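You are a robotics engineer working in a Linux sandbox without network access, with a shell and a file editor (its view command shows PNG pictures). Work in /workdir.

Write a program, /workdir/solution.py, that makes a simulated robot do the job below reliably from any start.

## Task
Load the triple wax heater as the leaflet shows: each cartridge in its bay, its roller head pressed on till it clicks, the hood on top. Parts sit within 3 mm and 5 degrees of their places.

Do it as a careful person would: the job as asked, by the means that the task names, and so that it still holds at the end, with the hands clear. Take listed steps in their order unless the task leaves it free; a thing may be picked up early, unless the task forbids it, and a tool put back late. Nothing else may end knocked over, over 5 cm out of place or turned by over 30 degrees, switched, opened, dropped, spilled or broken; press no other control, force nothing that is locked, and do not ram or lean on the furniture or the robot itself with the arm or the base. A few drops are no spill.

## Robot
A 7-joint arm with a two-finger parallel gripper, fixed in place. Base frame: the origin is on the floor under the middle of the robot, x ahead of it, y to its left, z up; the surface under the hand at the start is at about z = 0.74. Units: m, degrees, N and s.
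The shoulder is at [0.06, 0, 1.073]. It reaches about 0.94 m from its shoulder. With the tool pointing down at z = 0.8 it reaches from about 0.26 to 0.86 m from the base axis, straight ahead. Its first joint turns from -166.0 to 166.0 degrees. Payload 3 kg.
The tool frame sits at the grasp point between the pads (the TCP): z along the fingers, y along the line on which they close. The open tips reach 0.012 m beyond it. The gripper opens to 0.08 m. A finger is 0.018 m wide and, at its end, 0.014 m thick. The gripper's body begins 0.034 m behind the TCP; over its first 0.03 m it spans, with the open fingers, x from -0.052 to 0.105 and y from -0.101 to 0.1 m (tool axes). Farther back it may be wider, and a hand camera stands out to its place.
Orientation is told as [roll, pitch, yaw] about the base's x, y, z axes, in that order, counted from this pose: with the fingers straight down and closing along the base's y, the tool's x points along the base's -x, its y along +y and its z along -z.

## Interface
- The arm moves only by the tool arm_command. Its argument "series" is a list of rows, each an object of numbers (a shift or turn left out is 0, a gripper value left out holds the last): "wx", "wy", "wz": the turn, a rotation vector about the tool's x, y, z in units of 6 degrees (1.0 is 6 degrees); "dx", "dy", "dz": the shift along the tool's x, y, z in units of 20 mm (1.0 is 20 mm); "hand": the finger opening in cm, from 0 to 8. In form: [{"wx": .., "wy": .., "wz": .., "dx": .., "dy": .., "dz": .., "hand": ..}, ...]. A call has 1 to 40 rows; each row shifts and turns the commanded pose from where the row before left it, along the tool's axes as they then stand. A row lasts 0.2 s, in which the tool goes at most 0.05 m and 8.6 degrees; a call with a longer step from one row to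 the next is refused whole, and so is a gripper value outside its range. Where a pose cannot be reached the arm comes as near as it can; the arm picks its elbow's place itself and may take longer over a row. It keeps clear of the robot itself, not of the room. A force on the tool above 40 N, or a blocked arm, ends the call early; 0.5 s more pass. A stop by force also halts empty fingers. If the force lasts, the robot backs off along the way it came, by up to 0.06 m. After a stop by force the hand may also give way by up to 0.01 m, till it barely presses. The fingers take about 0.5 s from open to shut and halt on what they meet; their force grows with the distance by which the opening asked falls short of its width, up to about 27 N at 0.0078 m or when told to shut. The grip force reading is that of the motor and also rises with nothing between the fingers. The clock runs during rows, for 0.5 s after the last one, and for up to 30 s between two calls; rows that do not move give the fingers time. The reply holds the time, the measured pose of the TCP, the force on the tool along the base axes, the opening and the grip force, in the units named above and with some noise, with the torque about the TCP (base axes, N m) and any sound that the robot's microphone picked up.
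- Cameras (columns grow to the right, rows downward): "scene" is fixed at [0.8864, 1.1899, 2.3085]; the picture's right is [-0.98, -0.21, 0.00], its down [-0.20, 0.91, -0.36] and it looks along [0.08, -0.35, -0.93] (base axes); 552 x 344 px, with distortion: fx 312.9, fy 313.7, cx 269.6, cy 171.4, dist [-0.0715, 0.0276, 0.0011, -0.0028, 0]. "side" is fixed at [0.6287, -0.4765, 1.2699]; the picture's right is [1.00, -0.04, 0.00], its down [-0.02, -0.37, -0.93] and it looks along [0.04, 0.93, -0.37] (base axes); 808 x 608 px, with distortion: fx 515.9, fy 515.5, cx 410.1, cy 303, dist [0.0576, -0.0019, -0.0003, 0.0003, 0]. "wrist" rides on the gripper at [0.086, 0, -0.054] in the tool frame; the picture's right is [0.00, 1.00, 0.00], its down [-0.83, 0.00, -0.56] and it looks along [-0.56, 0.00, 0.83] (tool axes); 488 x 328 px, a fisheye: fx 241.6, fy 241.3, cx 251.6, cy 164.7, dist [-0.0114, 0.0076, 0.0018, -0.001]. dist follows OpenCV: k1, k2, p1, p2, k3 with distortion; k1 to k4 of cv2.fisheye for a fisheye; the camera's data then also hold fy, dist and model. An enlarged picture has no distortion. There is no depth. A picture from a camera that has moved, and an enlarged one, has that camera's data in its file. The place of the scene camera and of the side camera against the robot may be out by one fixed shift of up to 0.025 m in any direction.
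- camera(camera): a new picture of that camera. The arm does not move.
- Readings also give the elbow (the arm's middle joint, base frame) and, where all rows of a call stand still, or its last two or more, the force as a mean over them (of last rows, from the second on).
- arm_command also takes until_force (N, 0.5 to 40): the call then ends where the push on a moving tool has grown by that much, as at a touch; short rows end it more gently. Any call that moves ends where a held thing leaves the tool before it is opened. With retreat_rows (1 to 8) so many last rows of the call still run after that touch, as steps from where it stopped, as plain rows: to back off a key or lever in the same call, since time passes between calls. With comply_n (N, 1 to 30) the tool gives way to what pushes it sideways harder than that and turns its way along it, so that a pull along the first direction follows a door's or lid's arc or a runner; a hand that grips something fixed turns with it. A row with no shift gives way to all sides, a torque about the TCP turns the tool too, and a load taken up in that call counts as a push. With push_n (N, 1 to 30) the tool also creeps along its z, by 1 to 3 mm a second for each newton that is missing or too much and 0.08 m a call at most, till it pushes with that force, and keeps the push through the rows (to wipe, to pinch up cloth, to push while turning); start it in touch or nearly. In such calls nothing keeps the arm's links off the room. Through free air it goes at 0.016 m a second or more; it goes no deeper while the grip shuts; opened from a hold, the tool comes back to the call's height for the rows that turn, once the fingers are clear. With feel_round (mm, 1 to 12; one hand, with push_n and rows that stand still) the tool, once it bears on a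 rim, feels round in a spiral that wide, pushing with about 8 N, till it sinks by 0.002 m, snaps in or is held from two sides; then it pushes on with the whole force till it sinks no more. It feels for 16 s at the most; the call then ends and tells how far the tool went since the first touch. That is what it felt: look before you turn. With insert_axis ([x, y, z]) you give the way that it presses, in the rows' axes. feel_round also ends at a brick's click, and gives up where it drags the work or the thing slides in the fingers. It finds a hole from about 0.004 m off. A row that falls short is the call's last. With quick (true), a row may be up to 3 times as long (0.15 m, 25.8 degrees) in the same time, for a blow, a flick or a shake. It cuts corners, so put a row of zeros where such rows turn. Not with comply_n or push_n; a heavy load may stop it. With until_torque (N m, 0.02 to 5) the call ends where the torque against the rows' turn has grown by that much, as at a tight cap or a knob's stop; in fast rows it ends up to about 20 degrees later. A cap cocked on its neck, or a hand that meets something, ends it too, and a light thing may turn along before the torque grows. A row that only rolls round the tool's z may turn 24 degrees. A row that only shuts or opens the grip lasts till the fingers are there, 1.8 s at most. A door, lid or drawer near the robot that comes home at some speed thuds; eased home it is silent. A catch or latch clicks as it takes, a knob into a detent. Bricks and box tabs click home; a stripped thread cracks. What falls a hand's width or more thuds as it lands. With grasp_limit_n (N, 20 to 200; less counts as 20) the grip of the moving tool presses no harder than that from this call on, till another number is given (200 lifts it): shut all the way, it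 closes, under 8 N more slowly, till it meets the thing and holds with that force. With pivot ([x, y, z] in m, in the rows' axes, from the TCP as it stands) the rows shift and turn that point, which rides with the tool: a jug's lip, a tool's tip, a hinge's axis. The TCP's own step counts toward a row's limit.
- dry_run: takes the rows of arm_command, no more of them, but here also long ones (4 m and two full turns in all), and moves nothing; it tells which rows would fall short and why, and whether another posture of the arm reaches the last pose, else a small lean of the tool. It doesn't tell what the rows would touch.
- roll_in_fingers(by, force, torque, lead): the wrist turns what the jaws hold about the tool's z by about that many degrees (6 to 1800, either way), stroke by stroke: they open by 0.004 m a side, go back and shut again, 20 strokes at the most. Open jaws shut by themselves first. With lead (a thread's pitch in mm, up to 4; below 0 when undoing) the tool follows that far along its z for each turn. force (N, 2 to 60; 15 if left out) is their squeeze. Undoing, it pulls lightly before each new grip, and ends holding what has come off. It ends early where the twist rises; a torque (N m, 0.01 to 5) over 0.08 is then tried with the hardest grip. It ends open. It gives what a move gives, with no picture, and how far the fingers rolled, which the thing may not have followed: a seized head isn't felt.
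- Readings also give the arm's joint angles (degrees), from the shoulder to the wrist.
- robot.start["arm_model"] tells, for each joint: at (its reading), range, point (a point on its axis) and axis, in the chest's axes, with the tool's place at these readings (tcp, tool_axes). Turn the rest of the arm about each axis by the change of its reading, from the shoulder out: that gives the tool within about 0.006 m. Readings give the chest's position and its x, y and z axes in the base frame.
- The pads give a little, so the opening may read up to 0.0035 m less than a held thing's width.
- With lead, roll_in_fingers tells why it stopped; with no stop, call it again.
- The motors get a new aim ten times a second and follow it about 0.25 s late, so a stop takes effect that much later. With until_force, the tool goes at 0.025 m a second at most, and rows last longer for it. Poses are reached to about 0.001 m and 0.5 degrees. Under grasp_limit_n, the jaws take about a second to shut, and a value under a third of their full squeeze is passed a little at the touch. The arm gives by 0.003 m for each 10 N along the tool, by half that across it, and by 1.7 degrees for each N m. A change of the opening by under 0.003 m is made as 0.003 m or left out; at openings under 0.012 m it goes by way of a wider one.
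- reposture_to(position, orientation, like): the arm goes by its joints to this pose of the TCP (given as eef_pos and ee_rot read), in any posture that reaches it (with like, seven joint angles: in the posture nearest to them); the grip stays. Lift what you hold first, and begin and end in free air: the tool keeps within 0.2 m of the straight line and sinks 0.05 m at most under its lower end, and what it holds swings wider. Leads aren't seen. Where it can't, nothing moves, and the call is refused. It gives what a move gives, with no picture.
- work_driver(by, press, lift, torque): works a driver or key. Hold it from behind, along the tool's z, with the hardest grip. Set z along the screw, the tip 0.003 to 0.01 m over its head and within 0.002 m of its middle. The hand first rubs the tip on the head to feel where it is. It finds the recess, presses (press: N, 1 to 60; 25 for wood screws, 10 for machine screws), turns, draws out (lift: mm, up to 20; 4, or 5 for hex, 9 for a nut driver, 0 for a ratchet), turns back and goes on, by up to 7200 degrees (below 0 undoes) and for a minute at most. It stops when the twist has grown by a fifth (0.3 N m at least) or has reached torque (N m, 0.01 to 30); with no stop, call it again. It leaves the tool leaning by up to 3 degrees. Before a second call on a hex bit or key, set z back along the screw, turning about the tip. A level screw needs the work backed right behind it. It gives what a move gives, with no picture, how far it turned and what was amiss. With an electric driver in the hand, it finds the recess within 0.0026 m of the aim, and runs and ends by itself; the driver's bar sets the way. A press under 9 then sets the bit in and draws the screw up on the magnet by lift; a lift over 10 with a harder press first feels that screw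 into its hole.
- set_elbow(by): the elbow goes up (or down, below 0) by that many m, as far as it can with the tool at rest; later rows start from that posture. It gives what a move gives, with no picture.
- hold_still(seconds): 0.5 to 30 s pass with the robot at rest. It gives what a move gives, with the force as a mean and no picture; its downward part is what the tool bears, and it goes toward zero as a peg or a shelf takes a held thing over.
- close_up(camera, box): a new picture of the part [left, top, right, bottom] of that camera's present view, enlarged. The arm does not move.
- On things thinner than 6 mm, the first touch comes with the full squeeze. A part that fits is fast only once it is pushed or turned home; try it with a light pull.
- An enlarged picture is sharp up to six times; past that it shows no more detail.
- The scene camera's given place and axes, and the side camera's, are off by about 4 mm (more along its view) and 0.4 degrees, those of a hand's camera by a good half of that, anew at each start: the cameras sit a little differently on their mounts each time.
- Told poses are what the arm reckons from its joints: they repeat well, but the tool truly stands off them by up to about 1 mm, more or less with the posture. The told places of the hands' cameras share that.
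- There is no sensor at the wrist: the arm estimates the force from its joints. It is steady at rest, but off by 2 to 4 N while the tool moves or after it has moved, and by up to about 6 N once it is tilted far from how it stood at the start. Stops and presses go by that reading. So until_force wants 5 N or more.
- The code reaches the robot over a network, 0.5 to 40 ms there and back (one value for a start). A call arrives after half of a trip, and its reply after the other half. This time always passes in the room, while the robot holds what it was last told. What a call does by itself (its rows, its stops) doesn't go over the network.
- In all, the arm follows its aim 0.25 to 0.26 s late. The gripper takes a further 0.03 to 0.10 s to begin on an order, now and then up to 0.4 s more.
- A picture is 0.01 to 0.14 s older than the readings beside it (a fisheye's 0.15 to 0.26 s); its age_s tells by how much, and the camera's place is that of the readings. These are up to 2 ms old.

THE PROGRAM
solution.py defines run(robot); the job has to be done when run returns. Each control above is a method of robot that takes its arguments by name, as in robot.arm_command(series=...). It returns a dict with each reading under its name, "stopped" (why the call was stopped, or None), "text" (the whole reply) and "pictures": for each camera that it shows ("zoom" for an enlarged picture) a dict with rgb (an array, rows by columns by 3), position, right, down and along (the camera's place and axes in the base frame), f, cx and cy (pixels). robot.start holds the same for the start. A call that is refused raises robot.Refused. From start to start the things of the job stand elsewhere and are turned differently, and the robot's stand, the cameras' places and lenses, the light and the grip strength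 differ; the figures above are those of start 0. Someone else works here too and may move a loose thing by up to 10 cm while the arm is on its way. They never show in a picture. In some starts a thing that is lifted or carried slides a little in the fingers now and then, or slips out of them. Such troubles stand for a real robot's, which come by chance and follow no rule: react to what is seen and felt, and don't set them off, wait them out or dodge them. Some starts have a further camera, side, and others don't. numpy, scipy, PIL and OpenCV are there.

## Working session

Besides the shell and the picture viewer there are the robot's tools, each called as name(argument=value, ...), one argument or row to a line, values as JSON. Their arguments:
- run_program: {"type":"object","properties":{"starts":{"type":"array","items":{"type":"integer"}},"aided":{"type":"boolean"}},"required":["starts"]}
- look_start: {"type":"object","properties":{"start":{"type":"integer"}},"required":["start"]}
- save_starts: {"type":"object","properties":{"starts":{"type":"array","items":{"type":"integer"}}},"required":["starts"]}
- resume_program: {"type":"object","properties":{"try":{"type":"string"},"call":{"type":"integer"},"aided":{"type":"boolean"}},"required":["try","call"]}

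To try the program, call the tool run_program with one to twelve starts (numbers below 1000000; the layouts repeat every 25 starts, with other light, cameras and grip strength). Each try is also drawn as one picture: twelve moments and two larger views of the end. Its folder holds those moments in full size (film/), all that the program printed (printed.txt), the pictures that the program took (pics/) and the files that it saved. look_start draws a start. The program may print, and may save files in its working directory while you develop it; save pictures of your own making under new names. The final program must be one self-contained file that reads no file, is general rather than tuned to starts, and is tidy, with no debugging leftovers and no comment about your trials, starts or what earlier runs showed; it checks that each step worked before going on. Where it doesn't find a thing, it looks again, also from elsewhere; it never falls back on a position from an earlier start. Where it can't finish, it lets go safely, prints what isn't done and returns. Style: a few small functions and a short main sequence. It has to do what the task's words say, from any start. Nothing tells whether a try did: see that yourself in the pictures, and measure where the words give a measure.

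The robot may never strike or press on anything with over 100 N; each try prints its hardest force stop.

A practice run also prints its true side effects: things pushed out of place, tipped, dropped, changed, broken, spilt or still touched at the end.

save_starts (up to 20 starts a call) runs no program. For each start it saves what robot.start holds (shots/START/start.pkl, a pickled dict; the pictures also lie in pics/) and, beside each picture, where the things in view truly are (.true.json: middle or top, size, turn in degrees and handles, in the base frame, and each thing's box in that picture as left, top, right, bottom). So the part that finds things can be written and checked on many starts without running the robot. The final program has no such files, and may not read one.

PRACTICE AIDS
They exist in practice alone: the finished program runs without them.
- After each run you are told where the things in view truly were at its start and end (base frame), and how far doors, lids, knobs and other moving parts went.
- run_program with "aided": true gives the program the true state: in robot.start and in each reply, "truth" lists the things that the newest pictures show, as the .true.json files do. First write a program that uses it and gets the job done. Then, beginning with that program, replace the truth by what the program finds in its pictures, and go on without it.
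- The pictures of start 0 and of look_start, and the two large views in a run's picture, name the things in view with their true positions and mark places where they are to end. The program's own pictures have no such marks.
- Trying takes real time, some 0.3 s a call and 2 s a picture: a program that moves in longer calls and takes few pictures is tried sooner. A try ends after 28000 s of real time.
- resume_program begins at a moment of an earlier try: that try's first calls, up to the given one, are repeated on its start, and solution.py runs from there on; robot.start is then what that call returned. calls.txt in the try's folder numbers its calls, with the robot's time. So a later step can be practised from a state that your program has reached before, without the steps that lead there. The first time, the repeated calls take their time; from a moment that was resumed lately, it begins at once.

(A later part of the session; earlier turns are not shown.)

```bash
cd /workdir && ls && wc -l src/*.py && cat build.sh
```

```text
az.py
brief.sh
build.sh
colours.npy
dev.py
explib.py
fits
harvest.py
kin.py
learn.py
lg.py
m1.py
m2.py
m3.py
m4.py
m5.py
meas.py
mo.py
mont.py
pics
rp.py
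runs
shots
show.sh
sidecam.pkl
solution.py
src
src_015
src_016
src_018
src_019
start0
surv.py
survey_collect.py
t1.py
t10.py
t11.py
t12.py
t13.py
t14.py
t15.py
t16.py
t17.py
t18.py
t19.py
t2.py
t20.py
t21.py
t22.py
t23.py
t3.py
t4.py
t5.py
t6.py
t7.py
t8.py
t9.py
t_cal.py
t_cls.py
t_lf.py
t_mv.py
t_plan.py
t_see.py
t_top.py
t_w2.py
t_why.py
tab.py
v
  319 src/a_geo.py
  475 src/b_see.py
  301 src/c_plan.py
  522 src/d_act.py
   38 src/x_exp.py
   97 src/z_dbg.py
 1752 total
#!/bin/sh
# ./build.sh [dev]
cd /workdir; cat src/a_geo.py src/b_see.py src/c_plan.py src/d_act.py > solution.py
[ "$1" = dev ] && cat src/z_dbg.py >> solution.py
python3 -c "import ast;ast.parse(open('/workdir/solution.py').read())"; wc -l solution.py
```

```bash
cd /workdir && cat src/a_geo.py
```

```text
"""Load the triple wax heater: cartridges into their bays, roller heads onto them, the hood on top.

Things are found by fitting their shapes to pictures of the wrist camera. A part that lies, or that
cannot be taken where it is, is first stood up or set down on a free spot of the table.
Poses are 4 x 4 matrices in the base frame; lengths are in m, but shapes are given in mm.
"""
from contextlib import suppress
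from dataclasses import dataclass, field
from functools import lru_cache
from itertools import product

import cv2
import numpy as np
from scipy import ndimage
from scipy.spatial.transform import Rotation

TABLE_Z, BOARD = 0.74, 0.009
SHOULDER = np.array([0.06, 0.0, 0.0])
UP = np.array([0.0, 0.0, 1.0])
RANDOM = np.random.default_rng(0)

# ---------------------------------------------------------------- poses


def frame(rotation=np.eye(3), position=(0, 0, 0)):
    rotation, position = np.asarray(rotation, float), np.asarray(position, float)
    pose = np.zeros(np.broadcast_shapes(rotation.shape[:-2], position.shape[:-1]) + (4, 4))
    pose[..., :3, :3], pose[..., :3, 3], pose[..., 3, 3] = rotation, position, 1
    return pose


def rotation(vector):
    vector = np.asarray(vector, float)
    return Rotation.from_rotvec(vector.reshape(-1, 3)).as_matrix().reshape(vector.shape[:-1] + (3, 3))


def rotation_vector(matrix):
    return Rotation.from_matrix(matrix.reshape(-1, 3, 3)).as_rotvec().reshape(matrix.shape[:-1])


def turn(axis, degrees):
    return frame(rotation(np.radians(degrees)[..., None] * np.eye(3)["xyz".index(axis)]))


def shift(x=0.0, y=0.0, z=0.0):
    return frame(position=np.stack(np.broadcast_arrays(x, y, z), -1))


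def apply(pose, points):
    return points @ np.swapaxes(pose[..., :3, :3], -1, -2) + pose[..., None, :3, 3]


def nudged(pose, step):
    """The pose shifted by step[:3] and turned in place by step[3:], both in base axes."""
    return frame(rotation(step[..., 3:]) @ pose[..., :3, :3], pose[..., :3, 3] + step[..., :3])


def difference(goal, pose):
    """The step that nudges pose onto goal."""
    twist = rotation_vector(goal[..., :3, :3] @ np.swapaxes(pose[..., :3, :3], -1, -2))
    return np.concatenate([goal[..., :3, 3] - pose[..., :3, 3], twist], -1)


def norm(vectors):
    return np.sqrt(np.einsum("...i,...i", vectors, vectors))


def unit(vectors):
    return vectors / (norm(vectors)[..., None] + 1e-12)


def azimuth(points):
    return np.degrees(np.arctan2(points[..., 1], points[..., 0] - SHOULDER[0]))


def tilt(pose):
    return np.degrees(np.arccos(np.clip(pose[..., 2, 2], -1, 1)))


inverse = np.linalg.inv
HAND_DOWN = turn("y", 180)

# ---------------------------------------------------------------- shapes

TABLE, WOOD, WHITE, HONEY, ROSE, ALOE, BLUE, PURPLE, TINT, DARK, UNSEEN = range(11)


class Piece:
    """A convex solid between two rings of points, swollen by a radius. Prints are not solid; unseen solids only block."""

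    def __init__(self, ring_a, ring_b, colour, radius=0.0, smooth=False, solid=True, place=np.eye(4)):
        local = np.vstack([ring_a, ring_b]) / 1000
        self.moved = lambda pose: Piece(ring_a, ring_b, colour, radius, smooth, solid, pose @ place)
        self.colour, self.radius, self.solid = colour, radius / 1000, solid
        self.box = place @ shift(*(local.max(0) + local.min(0)) / 2), np.ptp(local, axis=0) / 2 + self.radius
        self.corners = apply(place, local)
        a, b = np.split(self.corners, 2)
        here, ahead = np.arange(len(a)), np.roll(np.arange(len(a)), -1)
        caps = [np.cross(ring[1] - ring[0], ring[2] - ring[0]) for ring in (a, b)]
        normals, on_face = unit(np.vstack([np.cross(a[ahead] - a, b - a), *caps])), np.vstack([a, a[0], b[0]])
        self.normals = normals * np.sign(((on_face - self.corners.mean(0)) * normals).sum(1))[:, None]
        self.offsets = (self.normals * on_face).sum(1) + self.radius
        start, end = np.vstack([a, b, a]), np.vstack([a[ahead], b[ahead], b])
        faces = np.c_[np.tile(here, 3), np.r_[here * 0 + len(a), here * 0 + len(a) + 1, np.roll(here, 1)]]
        sharp = np.r_[np.ones(2 * len(a), bool), np.full(len(a), not smooth)] & (radius == 0)
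        counts = np.clip(np.round(47 * np.sqrt(norm(end - start)) - 1), 0, 0 if solid and colour == UNSEEN else 16).astype(int)
        edge = np.repeat(np.arange(len(counts)), counts)
        along = np.concatenate([(np.arange(count) + 1) / (count + 1) for count in counts])
        self.points = start[edge] + (end - start)[edge] * along[:, None]
        self.tangents, self.faces, self.sharp = unit(end - start)[edge], faces[edge], sharp[edge]

    def entry(self, eye, rays):
        """How far each ray from the eye runs before it enters the piece."""
        slope = self.normals @ rays.T
        cross = (self.offsets - self.normals @ eye)[:, None] / np.where(slope == 0, 1e-12, slope)
        first, last = np.where(slope < 0, cross, 0).max(0), np.where(slope >= 0, cross, np.inf).min(0)
        return np.where((first < last) & (first > 0.005), first, np.inf)

    def outline(self, eye):
        """Points and directions of the edges that can show from the eye."""
        front = (self.normals @ eye > self.offsets)[self.faces]
        shown = (front[:, 0] != front[:, 1]) | (front.all(1) & self.sharp)
        points, tangents = self.points[shown], self.tangents[shown]
        outward = unit(np.cross(tangents, points - eye))
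        outward *= np.sign((outward * self.normals[self.faces[shown]].sum(1)).sum(1))[:, None]
        return points + outward * self.radius, tangents


def oblong(length, width, z, x=0, y=0):
    return np.array([[x + a * length / 2, y + b * width / 2, z] for a, b in ((1, 1), (-1, 1), (-1, -1), (1, -1))])


def block(length, width, low, high, colour, radius=0.0, x=0, y=0, **more):
    length, width = length - 2 * radius, width - 2 * radius
    return Piece(oblong(length, width, low + radius, x, y), oblong(length, width, high - radius, x, y),
                 colour, radius, **more)


def pillar(length, width, corner, low, high, colour, radius=0.0, **more):
    """An upright block with round corners; a cylinder where the corners meet."""
    angles = np.radians(np.arange(16) * 22.5 + 11.25)
    ring = np.repeat(oblong(length - 2 * corner, width - 2 * corner, 0), 4, 0)
    ring += (corner - radius) * 1.01 * np.c_[np.cos(angles), np.sin(angles), 0 * angles]
    return Piece(ring + UP * (low + radius), ring + UP * (high - radius), colour, radius, smooth=True, **more)


def printed(length, width, low, high, colour, x=0, y=0):
    return block(length, width, low, high, colour, x=x, y=y, solid=False)


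class Shape:
    """Pieces round an origin at the bottom middle, with x along the length.

    rests: the attitudes in which it can lie (none: flat on the table). swing: how far it may face away from the robot.
    """

    def __init__(self, pieces, colours=(), rests=(), swing=180):
        self.pieces, self.colours, self.rests, self.swing = pieces, colours, np.array(rests), swing
        solids = [piece for piece in pieces if piece.solid]
        self.boxes = np.array([piece.box[0] for piece in solids]), np.array([piece.box[1] for piece in solids])
        self.corners = np.vstack([piece.corners for piece in solids])
        self.swell = np.concatenate([np.full(len(piece.corners), piece.radius) for piece in solids])
        self.middle = (self.corners.max(0) + self.corners.min(0)) / 2
        self.radius = (norm(self.corners - self.middle) + self.swell).max()
        self.flat = len(rests) == 0

    def lowest(self, pose):
        return (apply(pose, self.corners)[..., 2] - self.swell).min(-1)

    def highest(self, pose):
        return (apply(pose, self.corners)[..., 2] + self.swell).max(-1)

    def centre(self, pose):
        return pose[..., :3, :3] @ self.middle + pose[..., :3, 3]

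    def cast(self, pose, eye, rays):
        """Distance to the first surface on each ray, and that surface's colour."""
        depth, colour = np.full(len(rays), np.inf, np.float32), np.full(len(rays), UNSEEN, np.uint8)
        offset = self.centre(pose) - eye
        near = np.flatnonzero((rays @ offset) ** 2 > offset @ offset - (self.radius + 0.005) ** 2)
        eye, rays = (eye - pose[:3, 3]) @ pose[:3, :3], rays[near] @ pose[:3, :3]
        for piece in self.pieces:
            entry = piece.entry(eye, rays)
            closer = entry < depth[near]
            depth[near[closer]], colour[near[closer]] = entry[closer], piece.colour
        return depth, colour


def cartridge_shape(colour):
    pieces = [block(56, 25, 0, 98, colour, 3), block(46, 17, 93, 108, colour, 1.5)]
    pieces += [printed(44, 0.2, 73, 93, WHITE, y=side * 12.5) for side in (-1, 1)]
    return Shape(pieces, [colour], [turn("x", 0), turn("x", 90), turn("y", 90), turn("x", 75), turn("x", 105)])


def head_shape(colour, width):
    pieces = [block(54, 24, 0, 16, colour, 1.5), Piece(oblong(52, 22, 16), oblong(width + 6, 15, 27), colour),
              pillar(11, 11, 5.5, -width / 2, width / 2, WHITE, place=shift(z=0.0295) @ turn("y", 90)),
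              printed(46.6, 17.6, -0.1, 0.1, colour)]
    pieces += [block(3, 12, 25, 34, colour, 1, x=side * (width / 2 + 1.5)) for side in (-1, 1)]
    return Shape(pieces, [colour], [turn("x", 0), turn("x", 90), turn("x", 110), turn("x", 130), turn("y", 90)])


def heater_shape():
    pieces = [pillar(239, 80, 16, 1.5, 80, WHITE, 7), block(208, 42, 77, 85, ROSE, 1.5),
              printed(208, 42, 80.1, 80.3, ROSE), printed(200, 0.2, 10, 66, ROSE, y=-40)]
    for x, colour in zip(BAY_X, (HONEY, ROSE, ALOE)):
        pieces += [printed(56.8, 25.8, 84.9, 85.1, UNSEEN, x), printed(57, 0.2, 31, 62, WHITE, x, -40.1),
                   printed(48, 0.2, 50, 59, colour, x, -40.2)]
    return Shape(pieces, [ROSE, WHITE])


def hood_shape():
    pieces = [block(216, 49.5, 1, 78, TINT, 1), pillar(14, 14, 7, 78, 84, ROSE), pillar(20, 20, 10, 83, 96, ROSE, 1.2)]
    return Shape(pieces, [ROSE, TINT], [turn("x", 0), turn("x", 0), turn("x", 90)])


def leaflet_shape():
    leaning, foot = shift(y=-0.0965) @ turn("x", -27), np.array([[0, 4, 5], [0, 4, 190], [0, 172, 88]])
    return Shape([block(420, 3, 0, 297, WHITE, y=1.5, place=leaning),
                  Piece(foot - [200, 0, 0], foot + [200, 0, 0], WHITE, place=leaning)], [WHITE], swing=50)


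def board_shape(width, ribs=()):
    pieces = [pillar(250, width, 9, 0, 9, WOOD)] + [block(40, 4, 9, 25, UNSEEN, x=x, y=y) for x in ribs for y in (-16, 16)]
    return Shape(pieces, [WOOD])


@lru_cache(None)
def hand_shape(opening_mm):
    """Fingers (the first six pieces), palm, camera and wrist, in the tool frame."""
    pieces = [block(length, thick, low, high, UNSEEN, y=side * (opening_mm + thick) / 2) for side in (-1, 1)
              for length, thick, low, high in ((18, 14.6, -6, 12.2), (20, 21, -20, -6), (22, 27, -35, -20))]
    pieces += [block(40, 200, -60, -34, UNSEEN), block(60, 204, -103, -60, UNSEEN),
               block(32, 34, -81, -45, UNSEEN, x=-36), block(60, 24, -80, -62, UNSEEN, x=55),
               block(25, 25, -12.5, 12.5, UNSEEN, place=shift(0.0925, 0, -0.0655) @ turn("y", -34.3)),
               block(92, 140, -150, -103, UNSEEN, y=-25)]
    return Shape(pieces)


# ---------------------------------------------------------------- things and how they are held

BAY_X = (-66, 0, 66)


@dataclass(eq=False)
class Grip:
    """Poses of the hand in a part's frame that close on one width (mm), and what speaks against each."""
    width: float
    grasps: np.ndarray
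    costs: np.ndarray


def grip(width, axes, points, backs, cost=0.0):
    """All grasps round the closing axes (the y of these turns) at the points (mm), first ones and deep ones cheapest."""
    axes, points = np.reshape(axes, (-1, 4, 4)), np.array(points) / 1000
    point, axis, lean, back = (index.ravel() for index in np.meshgrid(
        range(len(points)), range(len(axes)), np.arange(-180, 180, 3), backs))
    grasps = frame(position=points[point]) @ axes[axis] @ HAND_DOWN @ turn("y", lean) @ shift(z=-back / 1000)
    return Grip(width, grasps, cost + 0.2 * point + (back / max(backs)) ** 2)


@dataclass(eq=False)
class Thing:
    name: str
    shape: Shape
    pose: np.ndarray = None
    views: list = field(default_factory=list)
    quality: tuple = (0, 0)
    missed: bool = False

    @property
    def centre(self):
        return self.shape.centre(self.pose)


@dataclass(eq=False)
class Part(Thing):
    """A thing to install. It is pushed down by depth (m) into its seat on the heater, with force (N) at the most.

    bite: how far down it has to be to count as started. stands: attitudes in which it may be let go on the table,
    each with its cost. mishaps: poses of the hand that failed.
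    """
    seat: np.ndarray = None
    depth: float = 0.0
    bite: float = 0.0
    force: float = 0.0
    grips: tuple = ()
    stands: tuple = ()
    handled: int = 0
    mishaps: list = field(default_factory=list)


ACROSS, ENDWISE = turn("z", [0, 180]), turn("z", [90, 270])
UPRIGHT, LYING, AS_IT_IS = 4, 18, 40


def cartridge_part(name, colour, bay_x):
    points = [(0, 0, z) for z in (89, 80, 65, 50)]
    grips = grip(25, ACROSS, points + [(x, 0, 80) for x in (-14, 14)], (0, 6)), grip(56, ENDWISE, points, (0, 3, 6, 9), 0.5)
    stands = [(np.eye(4), UPRIGHT)] + [(turn(axis, angle), LYING) for axis in "xy" for angle in (-90, 90)]
    return Part(f"{name} cartridge", cartridge_shape(colour), seat=shift(bay_x / 1000, 0, 0.015), depth=0.07,
                bite=0.01, force=30, grips=grips, stands=stands)


def head_part(name, colour, width, bay_x):
    grips = (grip(24, ACROSS, [(0, 0, 14.5), (-14, 0, 13), (14, 0, 13)], (0, 2, 4)),
             grip(54, ENDWISE, [(0, 0, 10), (0, 0, 14)], (3, 5, 7, 9, 11), 1),
             grip(35, turn("x", 90) @ ACROSS, [(0, 0, 17.5)], (2, 4, 6), 3))
    stands = [(turn("x", angle), UPRIGHT + (angle / 10) ** 2) for angle in range(-27, 28, 3)]
    stands += [(turn("y", angle), UPRIGHT + (angle / 10) ** 2) for angle in range(-40, 41, 10)]
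    stands += [(turn("x", angle), LYING) for angle in (-100, 100)]
    return Part(f"{name} head", head_shape(colour, width), seat=shift(bay_x / 1000, 0, 0.113), depth=0.01,
                bite=0.0025, force=30, grips=grips, stands=stands)


def hood_part():
    grips = [grip(20, turn("z", np.arange(0, 360, 15)), [(0, 0, 93)], (0, 2, 4))]
    return Part("hood", hood_shape(), seat=shift(z=0.077), depth=0.007, bite=0.0045, force=7, grips=grips,
                stands=[(np.eye(4), UPRIGHT)])
```

```bash
cd /workdir && cat src/b_see.py
```

```text
# ---------------------------------------------------------------- pictures

PAD_OUTLINE = np.array([[8.5, 39, 10.3], [8.5, 49.6, 10.3], [8.5, 49.6, -3.7], [8.5, 39, -14]])
TABLE_HUE = np.array([0.85, 1.0, 0.87])
SHADES = {
    TABLE: [(99, 121, 103), (122, 148, 130), (133, 160, 140), (160, 192, 170), (169, 196, 175)],
    WOOD: [(75, 54, 23), (129, 116, 78), (162, 154, 113), (195, 187, 141), (255, 254, 206)],
    WHITE: [(117, 117, 120), (214, 214, 215), (234, 235, 235), (254, 255, 253)],
    HONEY: [(169, 126, 12), (194, 153, 34), (236, 184, 87), (241, 213, 128)],
    ROSE: [(132, 77, 74), (183, 116, 124), (233, 163, 180), (245, 195, 211), (255, 220, 238)],
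    ALOE: [(58, 114, 44), (96, 159, 83), (139, 195, 134), (180, 195, 149)],
    BLUE: [(16, 64, 113), (63, 128, 204), (105, 156, 215)],
    PURPLE: [(40, 9, 74), (96, 68, 148), (172, 142, 194)],
    TINT: [(131, 121, 114), (142, 143, 125), (163, 110, 90), (190, 135, 118), (202, 187, 176)],
    DARK: [(20, 20, 20), (40, 38, 36)],
}


def colour_features(rgb):
    red, green, blue = np.moveaxis(np.asarray(rgb, np.float32), -1, 0)
    bright = np.maximum(np.maximum(red, green), blue) + 30
    return np.stack([(red - (green + blue) / 2) / bright, 0.866 * (green - blue) / bright, 0.12 * np.log(bright)], -1)


def classify(rgb):
    """The colour whose shade is nearest, for each pixel."""
    shades = colour_features([shade for group in SHADES.values() for shade in group])
    names = np.array([colour for colour, group in SHADES.items() for _ in group], np.uint8)
    return names[(colour_features(rgb) @ shades.T - (shades ** 2).sum(1) / 2).argmax(-1)]


def evidence_table():
    """How much seeing one colour (column) speaks for a surface of another (row)."""
    table = np.zeros((UNSEEN + 1, UNSEEN + 1), np.float32)
    table[:UNSEEN, [TABLE, WOOD]] = -1
    table[range(DARK), range(DARK)] = 1
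    table[WHITE, TINT] = table[TINT, WHITE] = table[TINT, ROSE] = 0.4
    table[TINT, WOOD], table[HONEY, WOOD] = -0.5, 0.2
    return table


EVIDENCE = evidence_table()


def table_pixels(rgb):
    red, green, blue = np.moveaxis(cv2.GaussianBlur(rgb, (0, 0), 1.5) + 4.0, -1, 0)
    return (green > 1.06 * red) & (green > 1.02 * blue) & (green < 250)


def straightened(picture):
    """A fisheye picture as a pinhole picture: pixels, which of them hold something, and their centre."""
    lens = np.array([[picture["f"], 0, picture["cx"]], [0, picture["fy"], picture["cy"]], [0, 0, 1]])
    pinhole = np.array([[picture["f"], 0, 380], [0, picture["f"], 230], [0, 0, 1]])
    u, v = cv2.fisheye.initUndistortRectifyMap(lens, np.array(picture["dist"]), np.eye(3), pinhole, (760, 460), cv2.CV_32F)
    height, width = picture["rgb"].shape[:2]
    filled = (u > 1) & (v > 1) & (u < width - 2) & (v < height - 2)
    return cv2.remap(picture["rgb"], u, v, cv2.INTER_CUBIC), filled, pinhole[:2, 2]


def camera_pose(picture):
    axes = np.c_[picture["right"], picture["down"], picture["along"]]
    return frame(Rotation.from_matrix(axes).as_matrix(), picture["position"])


def nearest_edge(image, pixels, along, reach, rising):
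    """Whether there is an edge across from each pixel within its reach, and where; if asked, only from dark to light."""
    across, steps = along[:, ::-1] * [-1, 1], np.linspace(-1, 1, 25)
    line = pixels[:, None] + across[:, None] * (reach[:, None] * steps)[..., None]
    gap = (across * np.maximum(reach / 12, 0.7)[:, None])[:, None]

    def sample(spots):
        return sum(cv2.remap(image, np.float32(spots + side * along[:, None]), None, cv2.INTER_LINEAR,
                             borderMode=cv2.BORDER_REPLICATE) for side in (-1, 1)) / 2

    step = sample(line + gap) - sample(line - gap)
    step = step.clip(0) if rising else norm(np.atleast_3d(step))
    peaks = (step[:, 1:-1] >= step[:, 2:]) & (step[:, 1:-1] > step[:, :-2]) & (step[:, 1:-1] > 2)
    score = peaks * np.minimum(step[:, 1:-1], 14) * np.exp(-steps[1:-1] ** 2)
    rows, best = np.arange(len(step)), score.argmax(1) + 1
    before, peak, after = step[rows, best - 1], step[rows, best], step[rows, best + 1]
    offset = steps[best] + (before - after) / np.minimum(before - 2 * peak + after, -1e-6) / 24
    return score.max(1) > 0, pixels + across * (offset * reach)[:, None]


class View:
    """A picture of the wrist camera, with each pixel's colour named and the hand as it then stood."""

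    def __init__(self, picture, hand, scene):
        self.told, self.hand, self.scene, self.f = camera_pose(picture), hand, scene, picture["f"]
        rgb, filled, self.centre = picture["rgb"], True, np.array([picture["cx"], picture["cy"]])
        self.wide = picture.get("model") == "fisheye"
        if self.wide:
            rgb, filled, self.centre = straightened(picture)
        self.size, self.stride = np.array(rgb.shape[1::-1]), 2 if self.wide else 3
        rgb = cv2.GaussianBlur(rgb.astype(np.float32), (0, 0), 0.6 if self.wide else 1.0)
        self.lab = cv2.cvtColor(rgb / 255, cv2.COLOR_RGB2Lab) * np.float32([1, 1.5, 1.5])
        self.colours = np.where(filled, classify((rgb * scene.balance).clip(0, 255)), UNSEEN).astype(np.uint8)
        self.table = cv2.GaussianBlur(cv2.medianBlur(np.uint8(self.colours == TABLE), 3) * np.float32(20), (0, 0), 1)
        v, u = np.mgrid[:self.size[1]:self.stride, :self.size[0]:self.stride]
        self.grid, self.grid_shape = unit(np.dstack([u - self.centre[0], v - self.centre[1], u * 0 + self.f])), u.shape
        self.seen, self.casts = self.colours[v, u].ravel(), {}

    @property
    def pose(self):
        return self.told @ self.scene.mount

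    def project(self, points):
        """Pixels of points, their distances, and whether they fall in the picture."""
        pose = self.pose
        local = (points - pose[:3, 3]) @ pose[:3, :3]
        pixels = local[..., :2] * (self.f / np.maximum(local[..., 2:], 1e-3)) + self.centre
        inside = (pixels > 1) & (pixels < self.size - 4)
        return pixels, norm(local), inside[..., 0] & inside[..., 1]

    def cast(self, thing, pose):
        return thing.shape.cast(pose, self.pose[:3, 3], self.grid.reshape(-1, 3) @ self.pose[:3, :3].T)

    def backdrop(self, without=None):
        """Depth and colour that the hand and the known things, bar one, give to each cell of the grid."""
        depth, colour = np.full(len(self.seen), np.inf, np.float32), np.full(len(self.seen), TABLE, np.uint8)
        for thing in [self.hand] + self.scene.known(without):
            if thing not in self.casts or self.casts[thing][0] is not thing.pose:
                self.casts[thing] = (thing.pose, *self.cast(thing, thing.pose))
            _, its_depth, its_colour = self.casts[thing]
            depth, colour = np.minimum(depth, its_depth), np.where(its_depth < depth, its_colour, colour)
        return depth, colour

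    def votes(self, thing, colour):
        """For each cell: how much it speaks for (+) or against (-) that colour, and how far the sight is free."""
        depth, expected = self.backdrop(thing)
        opaque = np.isfinite(depth) & (expected != TINT) & (expected != UNSEEN)
        votes = np.where(opaque & (self.seen == expected) & (expected != colour), -0.7, EVIDENCE[colour, self.seen])
        lookalike = np.isfinite(depth) & (EVIDENCE[colour, expected] > 0.3) | (expected == UNSEEN)
        lookalike = ndimage.binary_dilation(lookalike.reshape(self.grid_shape), iterations=1 + self.wide)
        return np.where(lookalike.ravel(), votes.clip(None, 0), votes), depth

    def voter(self, thing, colour):
        """A function that gives this view's votes on points in space."""
        votes, depth = self.votes(thing, colour)

        def at(points):
            pixels, distance, inside = self.project(points)
            cells = (pixels / self.stride + 0.5).astype(int)
            cells = np.where(inside, cells[..., 1] * self.grid_shape[1] + cells[..., 0], 0)
            return votes[cells] * (inside & (distance < depth[cells] + 0.003))
        return at

    def spill(self, thing, spot):
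        """A function that gives the share of the thing's colour round a spot which poses leave uncovered."""
        shape, (centre, distance, _) = thing.shape, self.project(spot)
        own = ndimage.binary_opening((self.votes(thing, shape.colours[-1])[0] > 0.9).reshape(self.grid_shape))
        open_table = ndimage.binary_opening((self.seen == TABLE).reshape(self.grid_shape))
        own &= ndimage.binary_dilation(open_table, iterations=2) if shape.flat else ~ndimage.binary_erosion(own, iterations=2)
        pixels, scale = np.argwhere(own)[:, ::-1] * self.stride, self.f / distance
        pixels = RANDOM.permutation(pixels[norm(pixels - centre) < 1.4 * shape.radius * scale])[:60]
        directions = turn("z", np.arange(0, 360, 22.5))[:, 0, :2].T

        def share(poses):
            corners = self.project(apply(poses, shape.corners))[0].swapaxes(0, 1)
            outline = (corners @ directions).max(0).T + shape.swell.max() * scale
            beyond = (np.float32(pixels @ directions).T[:, None] - np.float32(outline)[..., None]).max(0) / scale
            return (beyond / (0.003 + shape.radius / 20)).clip(0, 1).sum(1) / (len(pixels) + 5)
        return share

    def edges(self, thing, pose, reach):
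        """Visible edge points of a thing, and the planes through the eye in which the picture has edges near them."""
        eye = self.pose[:3, 3]
        local_eye = (eye - pose[:3, 3]) @ pose[:3, :3]
        outlines = [piece.outline(local_eye) for piece in thing.shape.pieces]
        owner = np.repeat(np.arange(len(outlines)), [len(points) for points, _ in outlines])
        local, tangents = (np.vstack(part) for part in zip(*outlines))
        points = apply(pose, local)
        pixels, distance, shown = self.project(points)
        rays = unit(points - eye)
        for other, its_pose in [(thing, pose)] + [(t, t.pose) for t in [self.hand] + self.scene.known(thing)]:
            offset = other.shape.centre(its_pose) - eye
            in_line = (rays @ offset) ** 2 > offset @ offset - other.shape.radius ** 2
            if (in_line & shown & (distance > norm(offset) - other.shape.radius)).any():
                its_eye, its_rays = (eye - its_pose[:3, 3]) @ its_pose[:3, :3], rays @ its_pose[:3, :3]
                for index, piece in enumerate(other.shape.pieces):
                    if piece.solid and piece.colour != TINT:
                        shown &= (piece.entry(its_eye, its_rays) > distance - 0.001) | ((owner == index) & (other is thing))
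        shown[shown] = self.colours[pixels[shown, 1].astype(int), pixels[shown, 0].astype(int)] != UNSEEN
        if not shown.any():
            return np.zeros((0, 3)), np.zeros((0, 3)), np.zeros(0, bool)
        return self.paired(points[shown], tangents[shown] @ pose[:3, :3].T, reach, self.lab if reach < 0.01 else self.table)

    def pad_edges(self, reach):
        """The like for the black pads of the wide open fingers."""
        sides = [apply(self.hand.pose, PAD_OUTLINE[::-side] * [1, side, 1] / 1000) for side in (-1, 1)]
        lines = [np.linspace(a, b, 9) for corners in sides for a, b in zip(corners, corners[1:])]
        points, tangents = np.vstack([line[2:-2] for line in lines]), np.vstack([np.diff(line, axis=0)[3:] for line in lines])
        return self.paired(points, unit(tangents), reach, self.lab[..., 0].clip(None, 50), rising=True)

    def paired(self, points, tangents, reach, image, rising=False):
        pixels, distance, _ = self.project(points)
        along = unit(self.project(points + 1e-4 * tangents)[0] - pixels)
        found, hits = nearest_edge(image, pixels, along, np.maximum(reach * self.f / distance, 2), rising)
        planes = np.cross(np.c_[hits - self.centre, np.full(len(hits), self.f)], np.c_[along, np.zeros(len(hits))])
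        return points, unit(planes) @ self.pose[:3, :3].T, found


# ---------------------------------------------------------------- fitting shapes to pictures

FREE = np.array([0.02, 0.02, 0.02, 0.5, 0.5, 0.5])
ON_TABLE = np.array([0.02, 0.02, 0.0002, 0.001, 0.001, 0.5])
ROUGHLY = np.array([0.005, 0.005, 0.005, 0.03, 0.03, 0.03])
RESTING = np.array([0.005, 0.005, 0.0001, 0.001, 0.001, 0.05])
IN_FINGERS = np.array([0.005, 0.001, 0.005, 0.02, 0.1, 0.005])
BY_KNOB = np.array([0.005, 0.001, 0.005, 0.02, 0.1, 0.05])
UNTURNED = np.array([0.003, 0.001, 0.003, 0.002, 0.002, 0.005])
IN_SEAT = np.array([0.00005, 0.00005, 0.004, 0.0003, 0.0003, 0.0003])
MOUNT_ERROR = np.array([0.0025, 0.0025, 0.004, 0.005, 0.005, 0.005])


def edge_terms(edges, view, reach, pose, moved=np.eye(4)):
    """Weighted distances of points (once moved) from their edges, and their slopes by their thing's pose and the camera's."""
    points, planes, found = edges
    eye, axes = view.pose[:3, 3], view.pose[:3, :3]
    weight = found / np.sqrt(1 + (3 * (planes * (points - eye)).sum(1) / reach) ** 2) / 0.001
    points = apply(moved, points)
    by_pose = np.c_[planes, np.cross(points - pose[:3, 3], planes)]
    by_camera = -np.c_[planes @ axes, np.cross(points - eye, planes) @ axes]
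    return (planes * (points - eye)).sum(1) * weight, by_pose * weight[:, None], by_camera * weight[:, None]


def tether(pose, pivot, spread):
    """The stiffness that ties a pose to where it is, by a spread along and round the axes of the pivot's frame."""
    lever = np.cross(np.eye(3), pivot[:3, 3] - pose[:3, 3]).T
    return np.kron(np.eye(2), pivot[:3, :3].T) @ np.block([[np.eye(3), lever], [0 * lever, np.eye(3)]]) / spread[:, None]


def refine(thing, pose, views, reaches, stiffness=None):
    """The pose whose edges fit the views best, held near the given one by a stiffness. Reaches are in mm."""
    anchor = levelled(pose) if thing.shape.flat and stiffness is None else pose
    if stiffness is None:
        stiffness = np.diag(1 / (ON_TABLE if thing.shape.flat else FREE))
    for reach in np.array(reaches) / 1000:
        terms = [edge_terms(view.edges(thing, pose, reach), view, reach, pose) for view in views]
        errors = np.concatenate([term[0] for term in terms] + [stiffness @ difference(pose, anchor)])
        slopes = np.vstack([term[1] for term in terms] + [stiffness])
        pose = nudged(pose, -np.linalg.lstsq(slopes, errors, rcond=None)[0])
    return pose


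def levelled(pose):
    """The pose stood flat on the table."""
    return shift(*pose[:2, 3], TABLE_Z) @ turn("z", np.degrees(np.arctan2(pose[1, 0], pose[0, 0])))


def match(thing, pose, views):
    """How well a pose explains the views, by colour and by edges (1 is perfect)."""
    agreed = counted = 0
    fits = [np.zeros(0)]
    for view in views:
        depth, expected = view.backdrop(thing)
        its_depth, its_colour = view.cast(thing, pose)
        hit = (its_depth < depth) & (its_colour != UNSEEN) & (view.seen != UNSEEN)
        around = ndimage.binary_dilation(hit.reshape(view.grid_shape), iterations=4).ravel() & ~np.isfinite(its_depth)
        spilt = around & (view.seen == thing.shape.colours[-1]) & (expected != view.seen) & (expected != UNSEEN)
        area = (view.stride * norm(thing.shape.centre(pose) - view.pose[:3, 3]) / view.f) ** 2
        votes = np.where(view.seen == thing.shape.colours[-1], 1, EVIDENCE[its_colour, view.seen])
        agreed, counted = agreed + votes[hit].sum() * area, counted + (hit.sum() + spilt.sum()) * area
        points, planes, found = view.edges(thing, pose, 0.002)
        error = (planes * (points - view.pose[:3, 3])).sum(1)
        fits.append(found * np.exp(-(error / (0.002 if view.wide else 0.001)) ** 2))
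    fits = np.concatenate(fits)
    return agreed / (counted + 0.3 * thing.shape.radius ** 2), fits.sum() / (len(fits) + 5)


def calibrate(scene, things, wide_views, far_out=False):
    """Fit the wrist camera's place on its mount to the finger pads and to things seen from several sides."""
    for reach in (0.003, 0.003, 0.002, 0.0015):
        spreads = np.concatenate([MOUNT_ERROR] + [ON_TABLE if thing.shape.flat else FREE for thing in things])
        errors = [difference(scene.mount, np.eye(4))]
        errors += [difference(thing.pose, levelled(thing.pose)) * thing.shape.flat for thing in things]
        errors, slopes = [np.concatenate(errors) / spreads], [np.diag(1 / spreads)]
        for view in wide_views:
            error, _, by_camera = edge_terms(view.pad_edges(reach), view, reach, view.hand.pose)
            errors.append(8 * error)
            slopes.append(8 * np.pad(by_camera, ((0, 0), (0, len(spreads) - 6))))
        for index, thing in enumerate(things, 1):
            for view in thing.views:
                seen_at = best_in_view(thing, view) if far_out and reach > 0.002 else thing.pose
                edges, moved = view.edges(thing, seen_at, reach), thing.pose @ inverse(seen_at)
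                error, by_pose, by_camera = edge_terms(edges, view, reach, thing.pose, moved)
                errors.append(error)
                slopes.append(np.zeros((len(error), len(spreads))))
                slopes[-1][:, :6], slopes[-1][:, 6 * index:6 * index + 6] = by_camera, by_pose
        steps = -np.linalg.lstsq(np.vstack(slopes), np.concatenate(errors), rcond=None)[0].reshape(-1, 6)
        scene.mount = nudged(scene.mount, steps[0])
        for thing, step in zip(things, steps[1:]):
            thing.pose = nudged(thing.pose, step)


def best_in_view(thing, view, scatter=0.006):
    """The best fit to one view alone, sought from several sides of the known pose."""
    poses = [refine(thing, shift(*step * scatter) @ thing.pose, [view], (6, 4, 3, 2, 1.5), np.diag(1 / ROUGHLY))
             for step in np.array([[0, 0, 0], [1, 0, 0], [-1, 0, 0], [0, 1, 0], [0, -1, 0]])]
    return max(poses, key=lambda pose: sum(match(thing, pose, [view])))


@lru_cache(None)
def probes(shape, colour):
    """Points just inside the pieces of one colour, and points just outside the shape's pieces of that colour."""
    pieces = [piece for piece in shape.pieces if piece.solid and piece.colour == colour]
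    corners = np.vstack([piece.corners for piece in pieces])
    margin = np.clip(0.1 * np.ptp(corners, axis=0).max(), 0.006, 0.015)
    points = RANDOM.uniform(corners.min(0) - 2 * margin, corners.max(0) + 2 * margin, (30000, 3))
    outside = np.min([(points @ piece.normals.T - piece.offsets).max(1) for piece in pieces], 0)
    return points[(outside < 0) & (outside > -margin / 2)][:150], points[(outside > margin / 4) & (outside < margin)][:150]


def hull(thing, colour, views):
    """A function that is positive at points where all views allow that colour."""
    voters = [view.voter(thing, colour) for view in views]

    def at(points):
        votes = np.array([voter(points) for voter in voters])
        return (votes.mean(0) + votes.min(0).clip(None, 0)).clip(-1, 1) * (points[..., 2] > TABLE_Z - 0.002)
    return at


def likely_spots(thing, views, count=3):
    """The middles of the largest patches of a thing's first colour above the table."""
    shape, cell = thing.shape, 0.008
    inside = probes(shape, shape.colours[0])[0]
    heights = np.percentile(inside[:, 2], [20, 50, 80]) if shape.flat else np.arange(0.008, 0.14, 0.012)
    axes = [np.arange(-0.3, 1.1, cell), np.arange(-0.8, 1.1, cell), TABLE_Z + heights]
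    points = np.stack(np.meshgrid(*axes, indexing="ij"), -1)
    over_table = views[0].scene.inset(points[:, :, 0]) > 0
    filled = np.zeros(points.shape[:3])
    filled[over_table] = hull(thing, shape.colours[0], views)(points[over_table]).clip(0) ** 2
    size = inside.std(0).mean() / cell
    filled, spots = ndimage.gaussian_filter(filled, [size, size, 1], mode="constant"), []
    while len(spots) < count and filled.max() > 0:
        spots.append(points[np.unravel_index(filled.argmax(), filled.shape)])
        filled[norm(points - spots[-1]) < 3 * size * cell + 0.02] = 0
    return spots


def distinct(shape, poses, count):
    """The first few of the poses that are not alike."""
    kept, left = [], np.ones(len(poses), bool)
    while left.any() and len(kept) < count:
        pose = poses[left.argmax()]
        kept.append(pose)
        left &= ((norm(shape.centre(poses) - shape.centre(pose)) > shape.radius / 4)
                 | (poses[:, :3, 2] @ pose[:3, 2] < 0.94) | (abs(poses[:, :3, 0] @ pose[:3, 0]) < 0.96)
                 | (shape.flat & (poses[:, :3, 0] @ pose[:3, 0] < 0)))
    return np.array(kept)


def propose(thing, views, spot, count):
    """Distinct poses near a spot that fit the thing's colours best: a random search, narrowed by steps."""
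    shape = thing.shape
    hulls = [(hull(thing, colour, views), *probes(shape, colour)) for colour in shape.colours]
    spills = [view.spill(thing, spot) for view in views if thing is not view.scene.heater]
    support = TABLE_Z if shape.flat else views[0].scene.support(thing, spot)

    def best(poses, number, skip):
        bottom = poses[:, 2, 3] if shape.flat else shape.lowest(poses)
        poses = shift(z=bottom.clip(TABLE_Z, support) - bottom) @ poses
        score = sum(at(apply(poses, inner[::skip])).mean(1) - 0.5 * at(apply(poses, outer[::skip])).clip(0).mean(1)
                    for at, inner, outer in hulls) - 4 * sum(spill(poses) for spill in spills) / len(views)
        return distinct(shape, poses[np.argsort(-score)], number)

    poses = turn("z", azimuth(spot) - 90 + RANDOM.uniform(-shape.swing, shape.swing, 2500))
    if not shape.flat:
        poses = poses @ RANDOM.choice(shape.rests, len(poses))
    inside = hulls[0][1]
    scatter = RANDOM.normal(0, inside.std(0).mean() / (2 if shape.flat else 3), (len(poses), 3))
    poses[:, :3, 3] = spot + scatter - poses[:, :3, :3] @ inside.mean(0)
    poses = best(poses, 3 * count + 10, 4)
    mobility = np.array([1, 1, 0, 0, 0, 1] if shape.flat else [1] * 6) * np.repeat([min(shape.radius / 10, 0.012), 0.1], 3)
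    for scale, number in zip((1, 0.8, 0.6, 0.45, 0.3, 0.2), np.geomspace(2 * count + 6, count, 6)):
        steps = RANDOM.normal(0, scale, (len(poses), 24, 6)) * mobility
        steps[:, 0] = 0
        poses = nudged((poses @ shift(*inside.mean(0)))[:, None], steps) @ shift(*-inside.mean(0))
        poses = best(poses.reshape(-1, 4, 4), round(number), 2)
    return poses


def fitted(thing, pose, views, stiffness=None):
    """The refined pose and its match."""
    reaches = (40, 30, 20, 12, 5, 3) if thing in views[0].scene.fixtures else (8, 5, 4, 3, 2, 1.5)
    pose = refine(thing, pose, views, reaches, stiffness)
    return pose, match(thing, pose, views)


def merit(fit):
    """Among poses that lie close together, edges tell more than colours."""
    return 0.5 * fit[1][0] + fit[1][1]


def improved(thing, pose, views, jolts, stiffness=None):
    """The fit from a pose, or a clearly better one from a jolted pose; jolts are tried until the edges match well."""
    size = thing.shape.radius
    loose = tether(pose, frame(position=thing.shape.centre(pose)), (0.003 + size / 25) / np.repeat([1, 0.7 * size], 3))
    best = first = fitted(thing, pose, views, stiffness)
    for count in range(jolts):
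        if best[1][1] < 0.88:
            jolt = np.linalg.solve(loose if stiffness is None else stiffness, RANDOM.normal(size=6))
            other = fitted(thing, nudged(pose if count % 2 else best[0], jolt), views, stiffness)
            best = other if merit(other) > max(merit(best), merit(first) + 0.03) else best
    return best


def find(thing, views, spots, effort, jolts=0):
    """The pose near the spots that matches the views best, and its match. Stops early at a fine match."""
    best = None, (-1, 0)
    for pose in (pose for spot in spots for pose in propose(thing, views, spot, effort)):
        best = max(best, fitted(thing, pose, views), key=lambda result: sum(result[1]))
        if sum(best[1]) > (1.35 if views[0].wide else 1.6):
            break
    return best if best[0] is None else improved(thing, best[0], views, jolts)


def label_side(heater):
    """From -1 to 1: how clearly the views show the heater's label where its pose has it, not on the other side."""
    votes = []
    for view in heater.views:
        (depth, colour), (_, turned) = (view.cast(heater, heater.pose @ turn("z", angle)) for angle in (0, 180))
        telling = ((colour == WHITE) != (turned == WHITE)) & (depth < view.backdrop(heater)[0])
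        votes.append(np.where((view.seen == WHITE) == (colour == WHITE), 1, -1)[telling])
    votes = np.concatenate(votes)
    return votes.sum() / (len(votes) + 50)


class Scene:
    """What is known of the table and the things on it."""

    def __init__(self):
        self.heater, self.hood = Thing("heater", heater_shape()), hood_part()
        self.cartridges = list(map(cartridge_part, ("honey", "rose", "aloe"), (HONEY, ROSE, ALOE), BAY_X))
        self.heads = list(map(head_part, ("wide", "narrow", "medium"), (WHITE, PURPLE, BLUE), (46, 14, 28), BAY_X))
        self.fixtures = [Thing("leaflet", leaflet_shape()), Thing("roller board", board_shape(160)),
                         Thing("cartridge board", board_shape(80, (-86, 0, 86)))]
        self.things = [self.heater, *self.fixtures, *self.cartridges, self.hood, *self.heads[::-1]]
        self.mount, self.balance, self.outline, self.calibrated, self.in_doubt = np.eye(4), None, None, False, True

    def known(self, without=None):
        return [thing for thing in self.things if thing.pose is not None and thing is not without]

    def support(self, part, spot):
        """The height of the highest thing on which a part may rest round a spot."""
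        under = [thing for thing in self.known(part) if thing.shape.flat
                 and (abs((spot - thing.centre) @ thing.pose[:3, :2]) < np.ptp(thing.shape.corners, axis=0)[:2] / 2 + 0.03).all()]
        return max([TABLE_Z + 0.001] + [thing.shape.highest(thing.pose) for thing in under])

    def mount_on_heater(self, part):
        """From now on the part counts as a piece of the heater."""
        pieces = self.heater.shape.pieces + [piece.moved(part.seat) for piece in part.shape.pieces]
        self.heater.shape = Shape(pieces, self.heater.shape.colours)
        self.things.remove(part)

    def set_balance(self, rgb):
        shade = np.median(rgb[table_pixels(rgb)], 0)
        self.balance = TABLE_HUE / shade / (TABLE_HUE / shade).min()

    def map_table(self, views):
        """The table's outline: the convex hull of the largest patch that all views show in its colour."""
        points = np.stack(np.meshgrid(np.arange(-0.4, 1.2, 0.01), np.arange(-0.9, 1.2, 0.01), [TABLE_Z]), -1)[:, :, 0]
        votes = np.array([view.voter(None, TABLE)(points) for view in views])
        patches, _ = ndimage.label(ndimage.binary_opening((votes.max(0) > 0) & (votes.min(0) >= 0), iterations=2))
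        largest = points[patches == np.bincount(patches.ravel())[1:].argmax() + 1]
        self.outline = cv2.convexHull(largest[:, :2].astype(np.float32))[:, 0]

    def inset(self, points):
        """How far inside the table's outline points lie."""
        sides = unit(np.roll(self.outline, -1, 0) - self.outline)
        inward = sides[:, ::-1] * [-1, 1]
        return (points[..., :2] @ inward.T - (self.outline * inward).sum(1)).min(-1)
```

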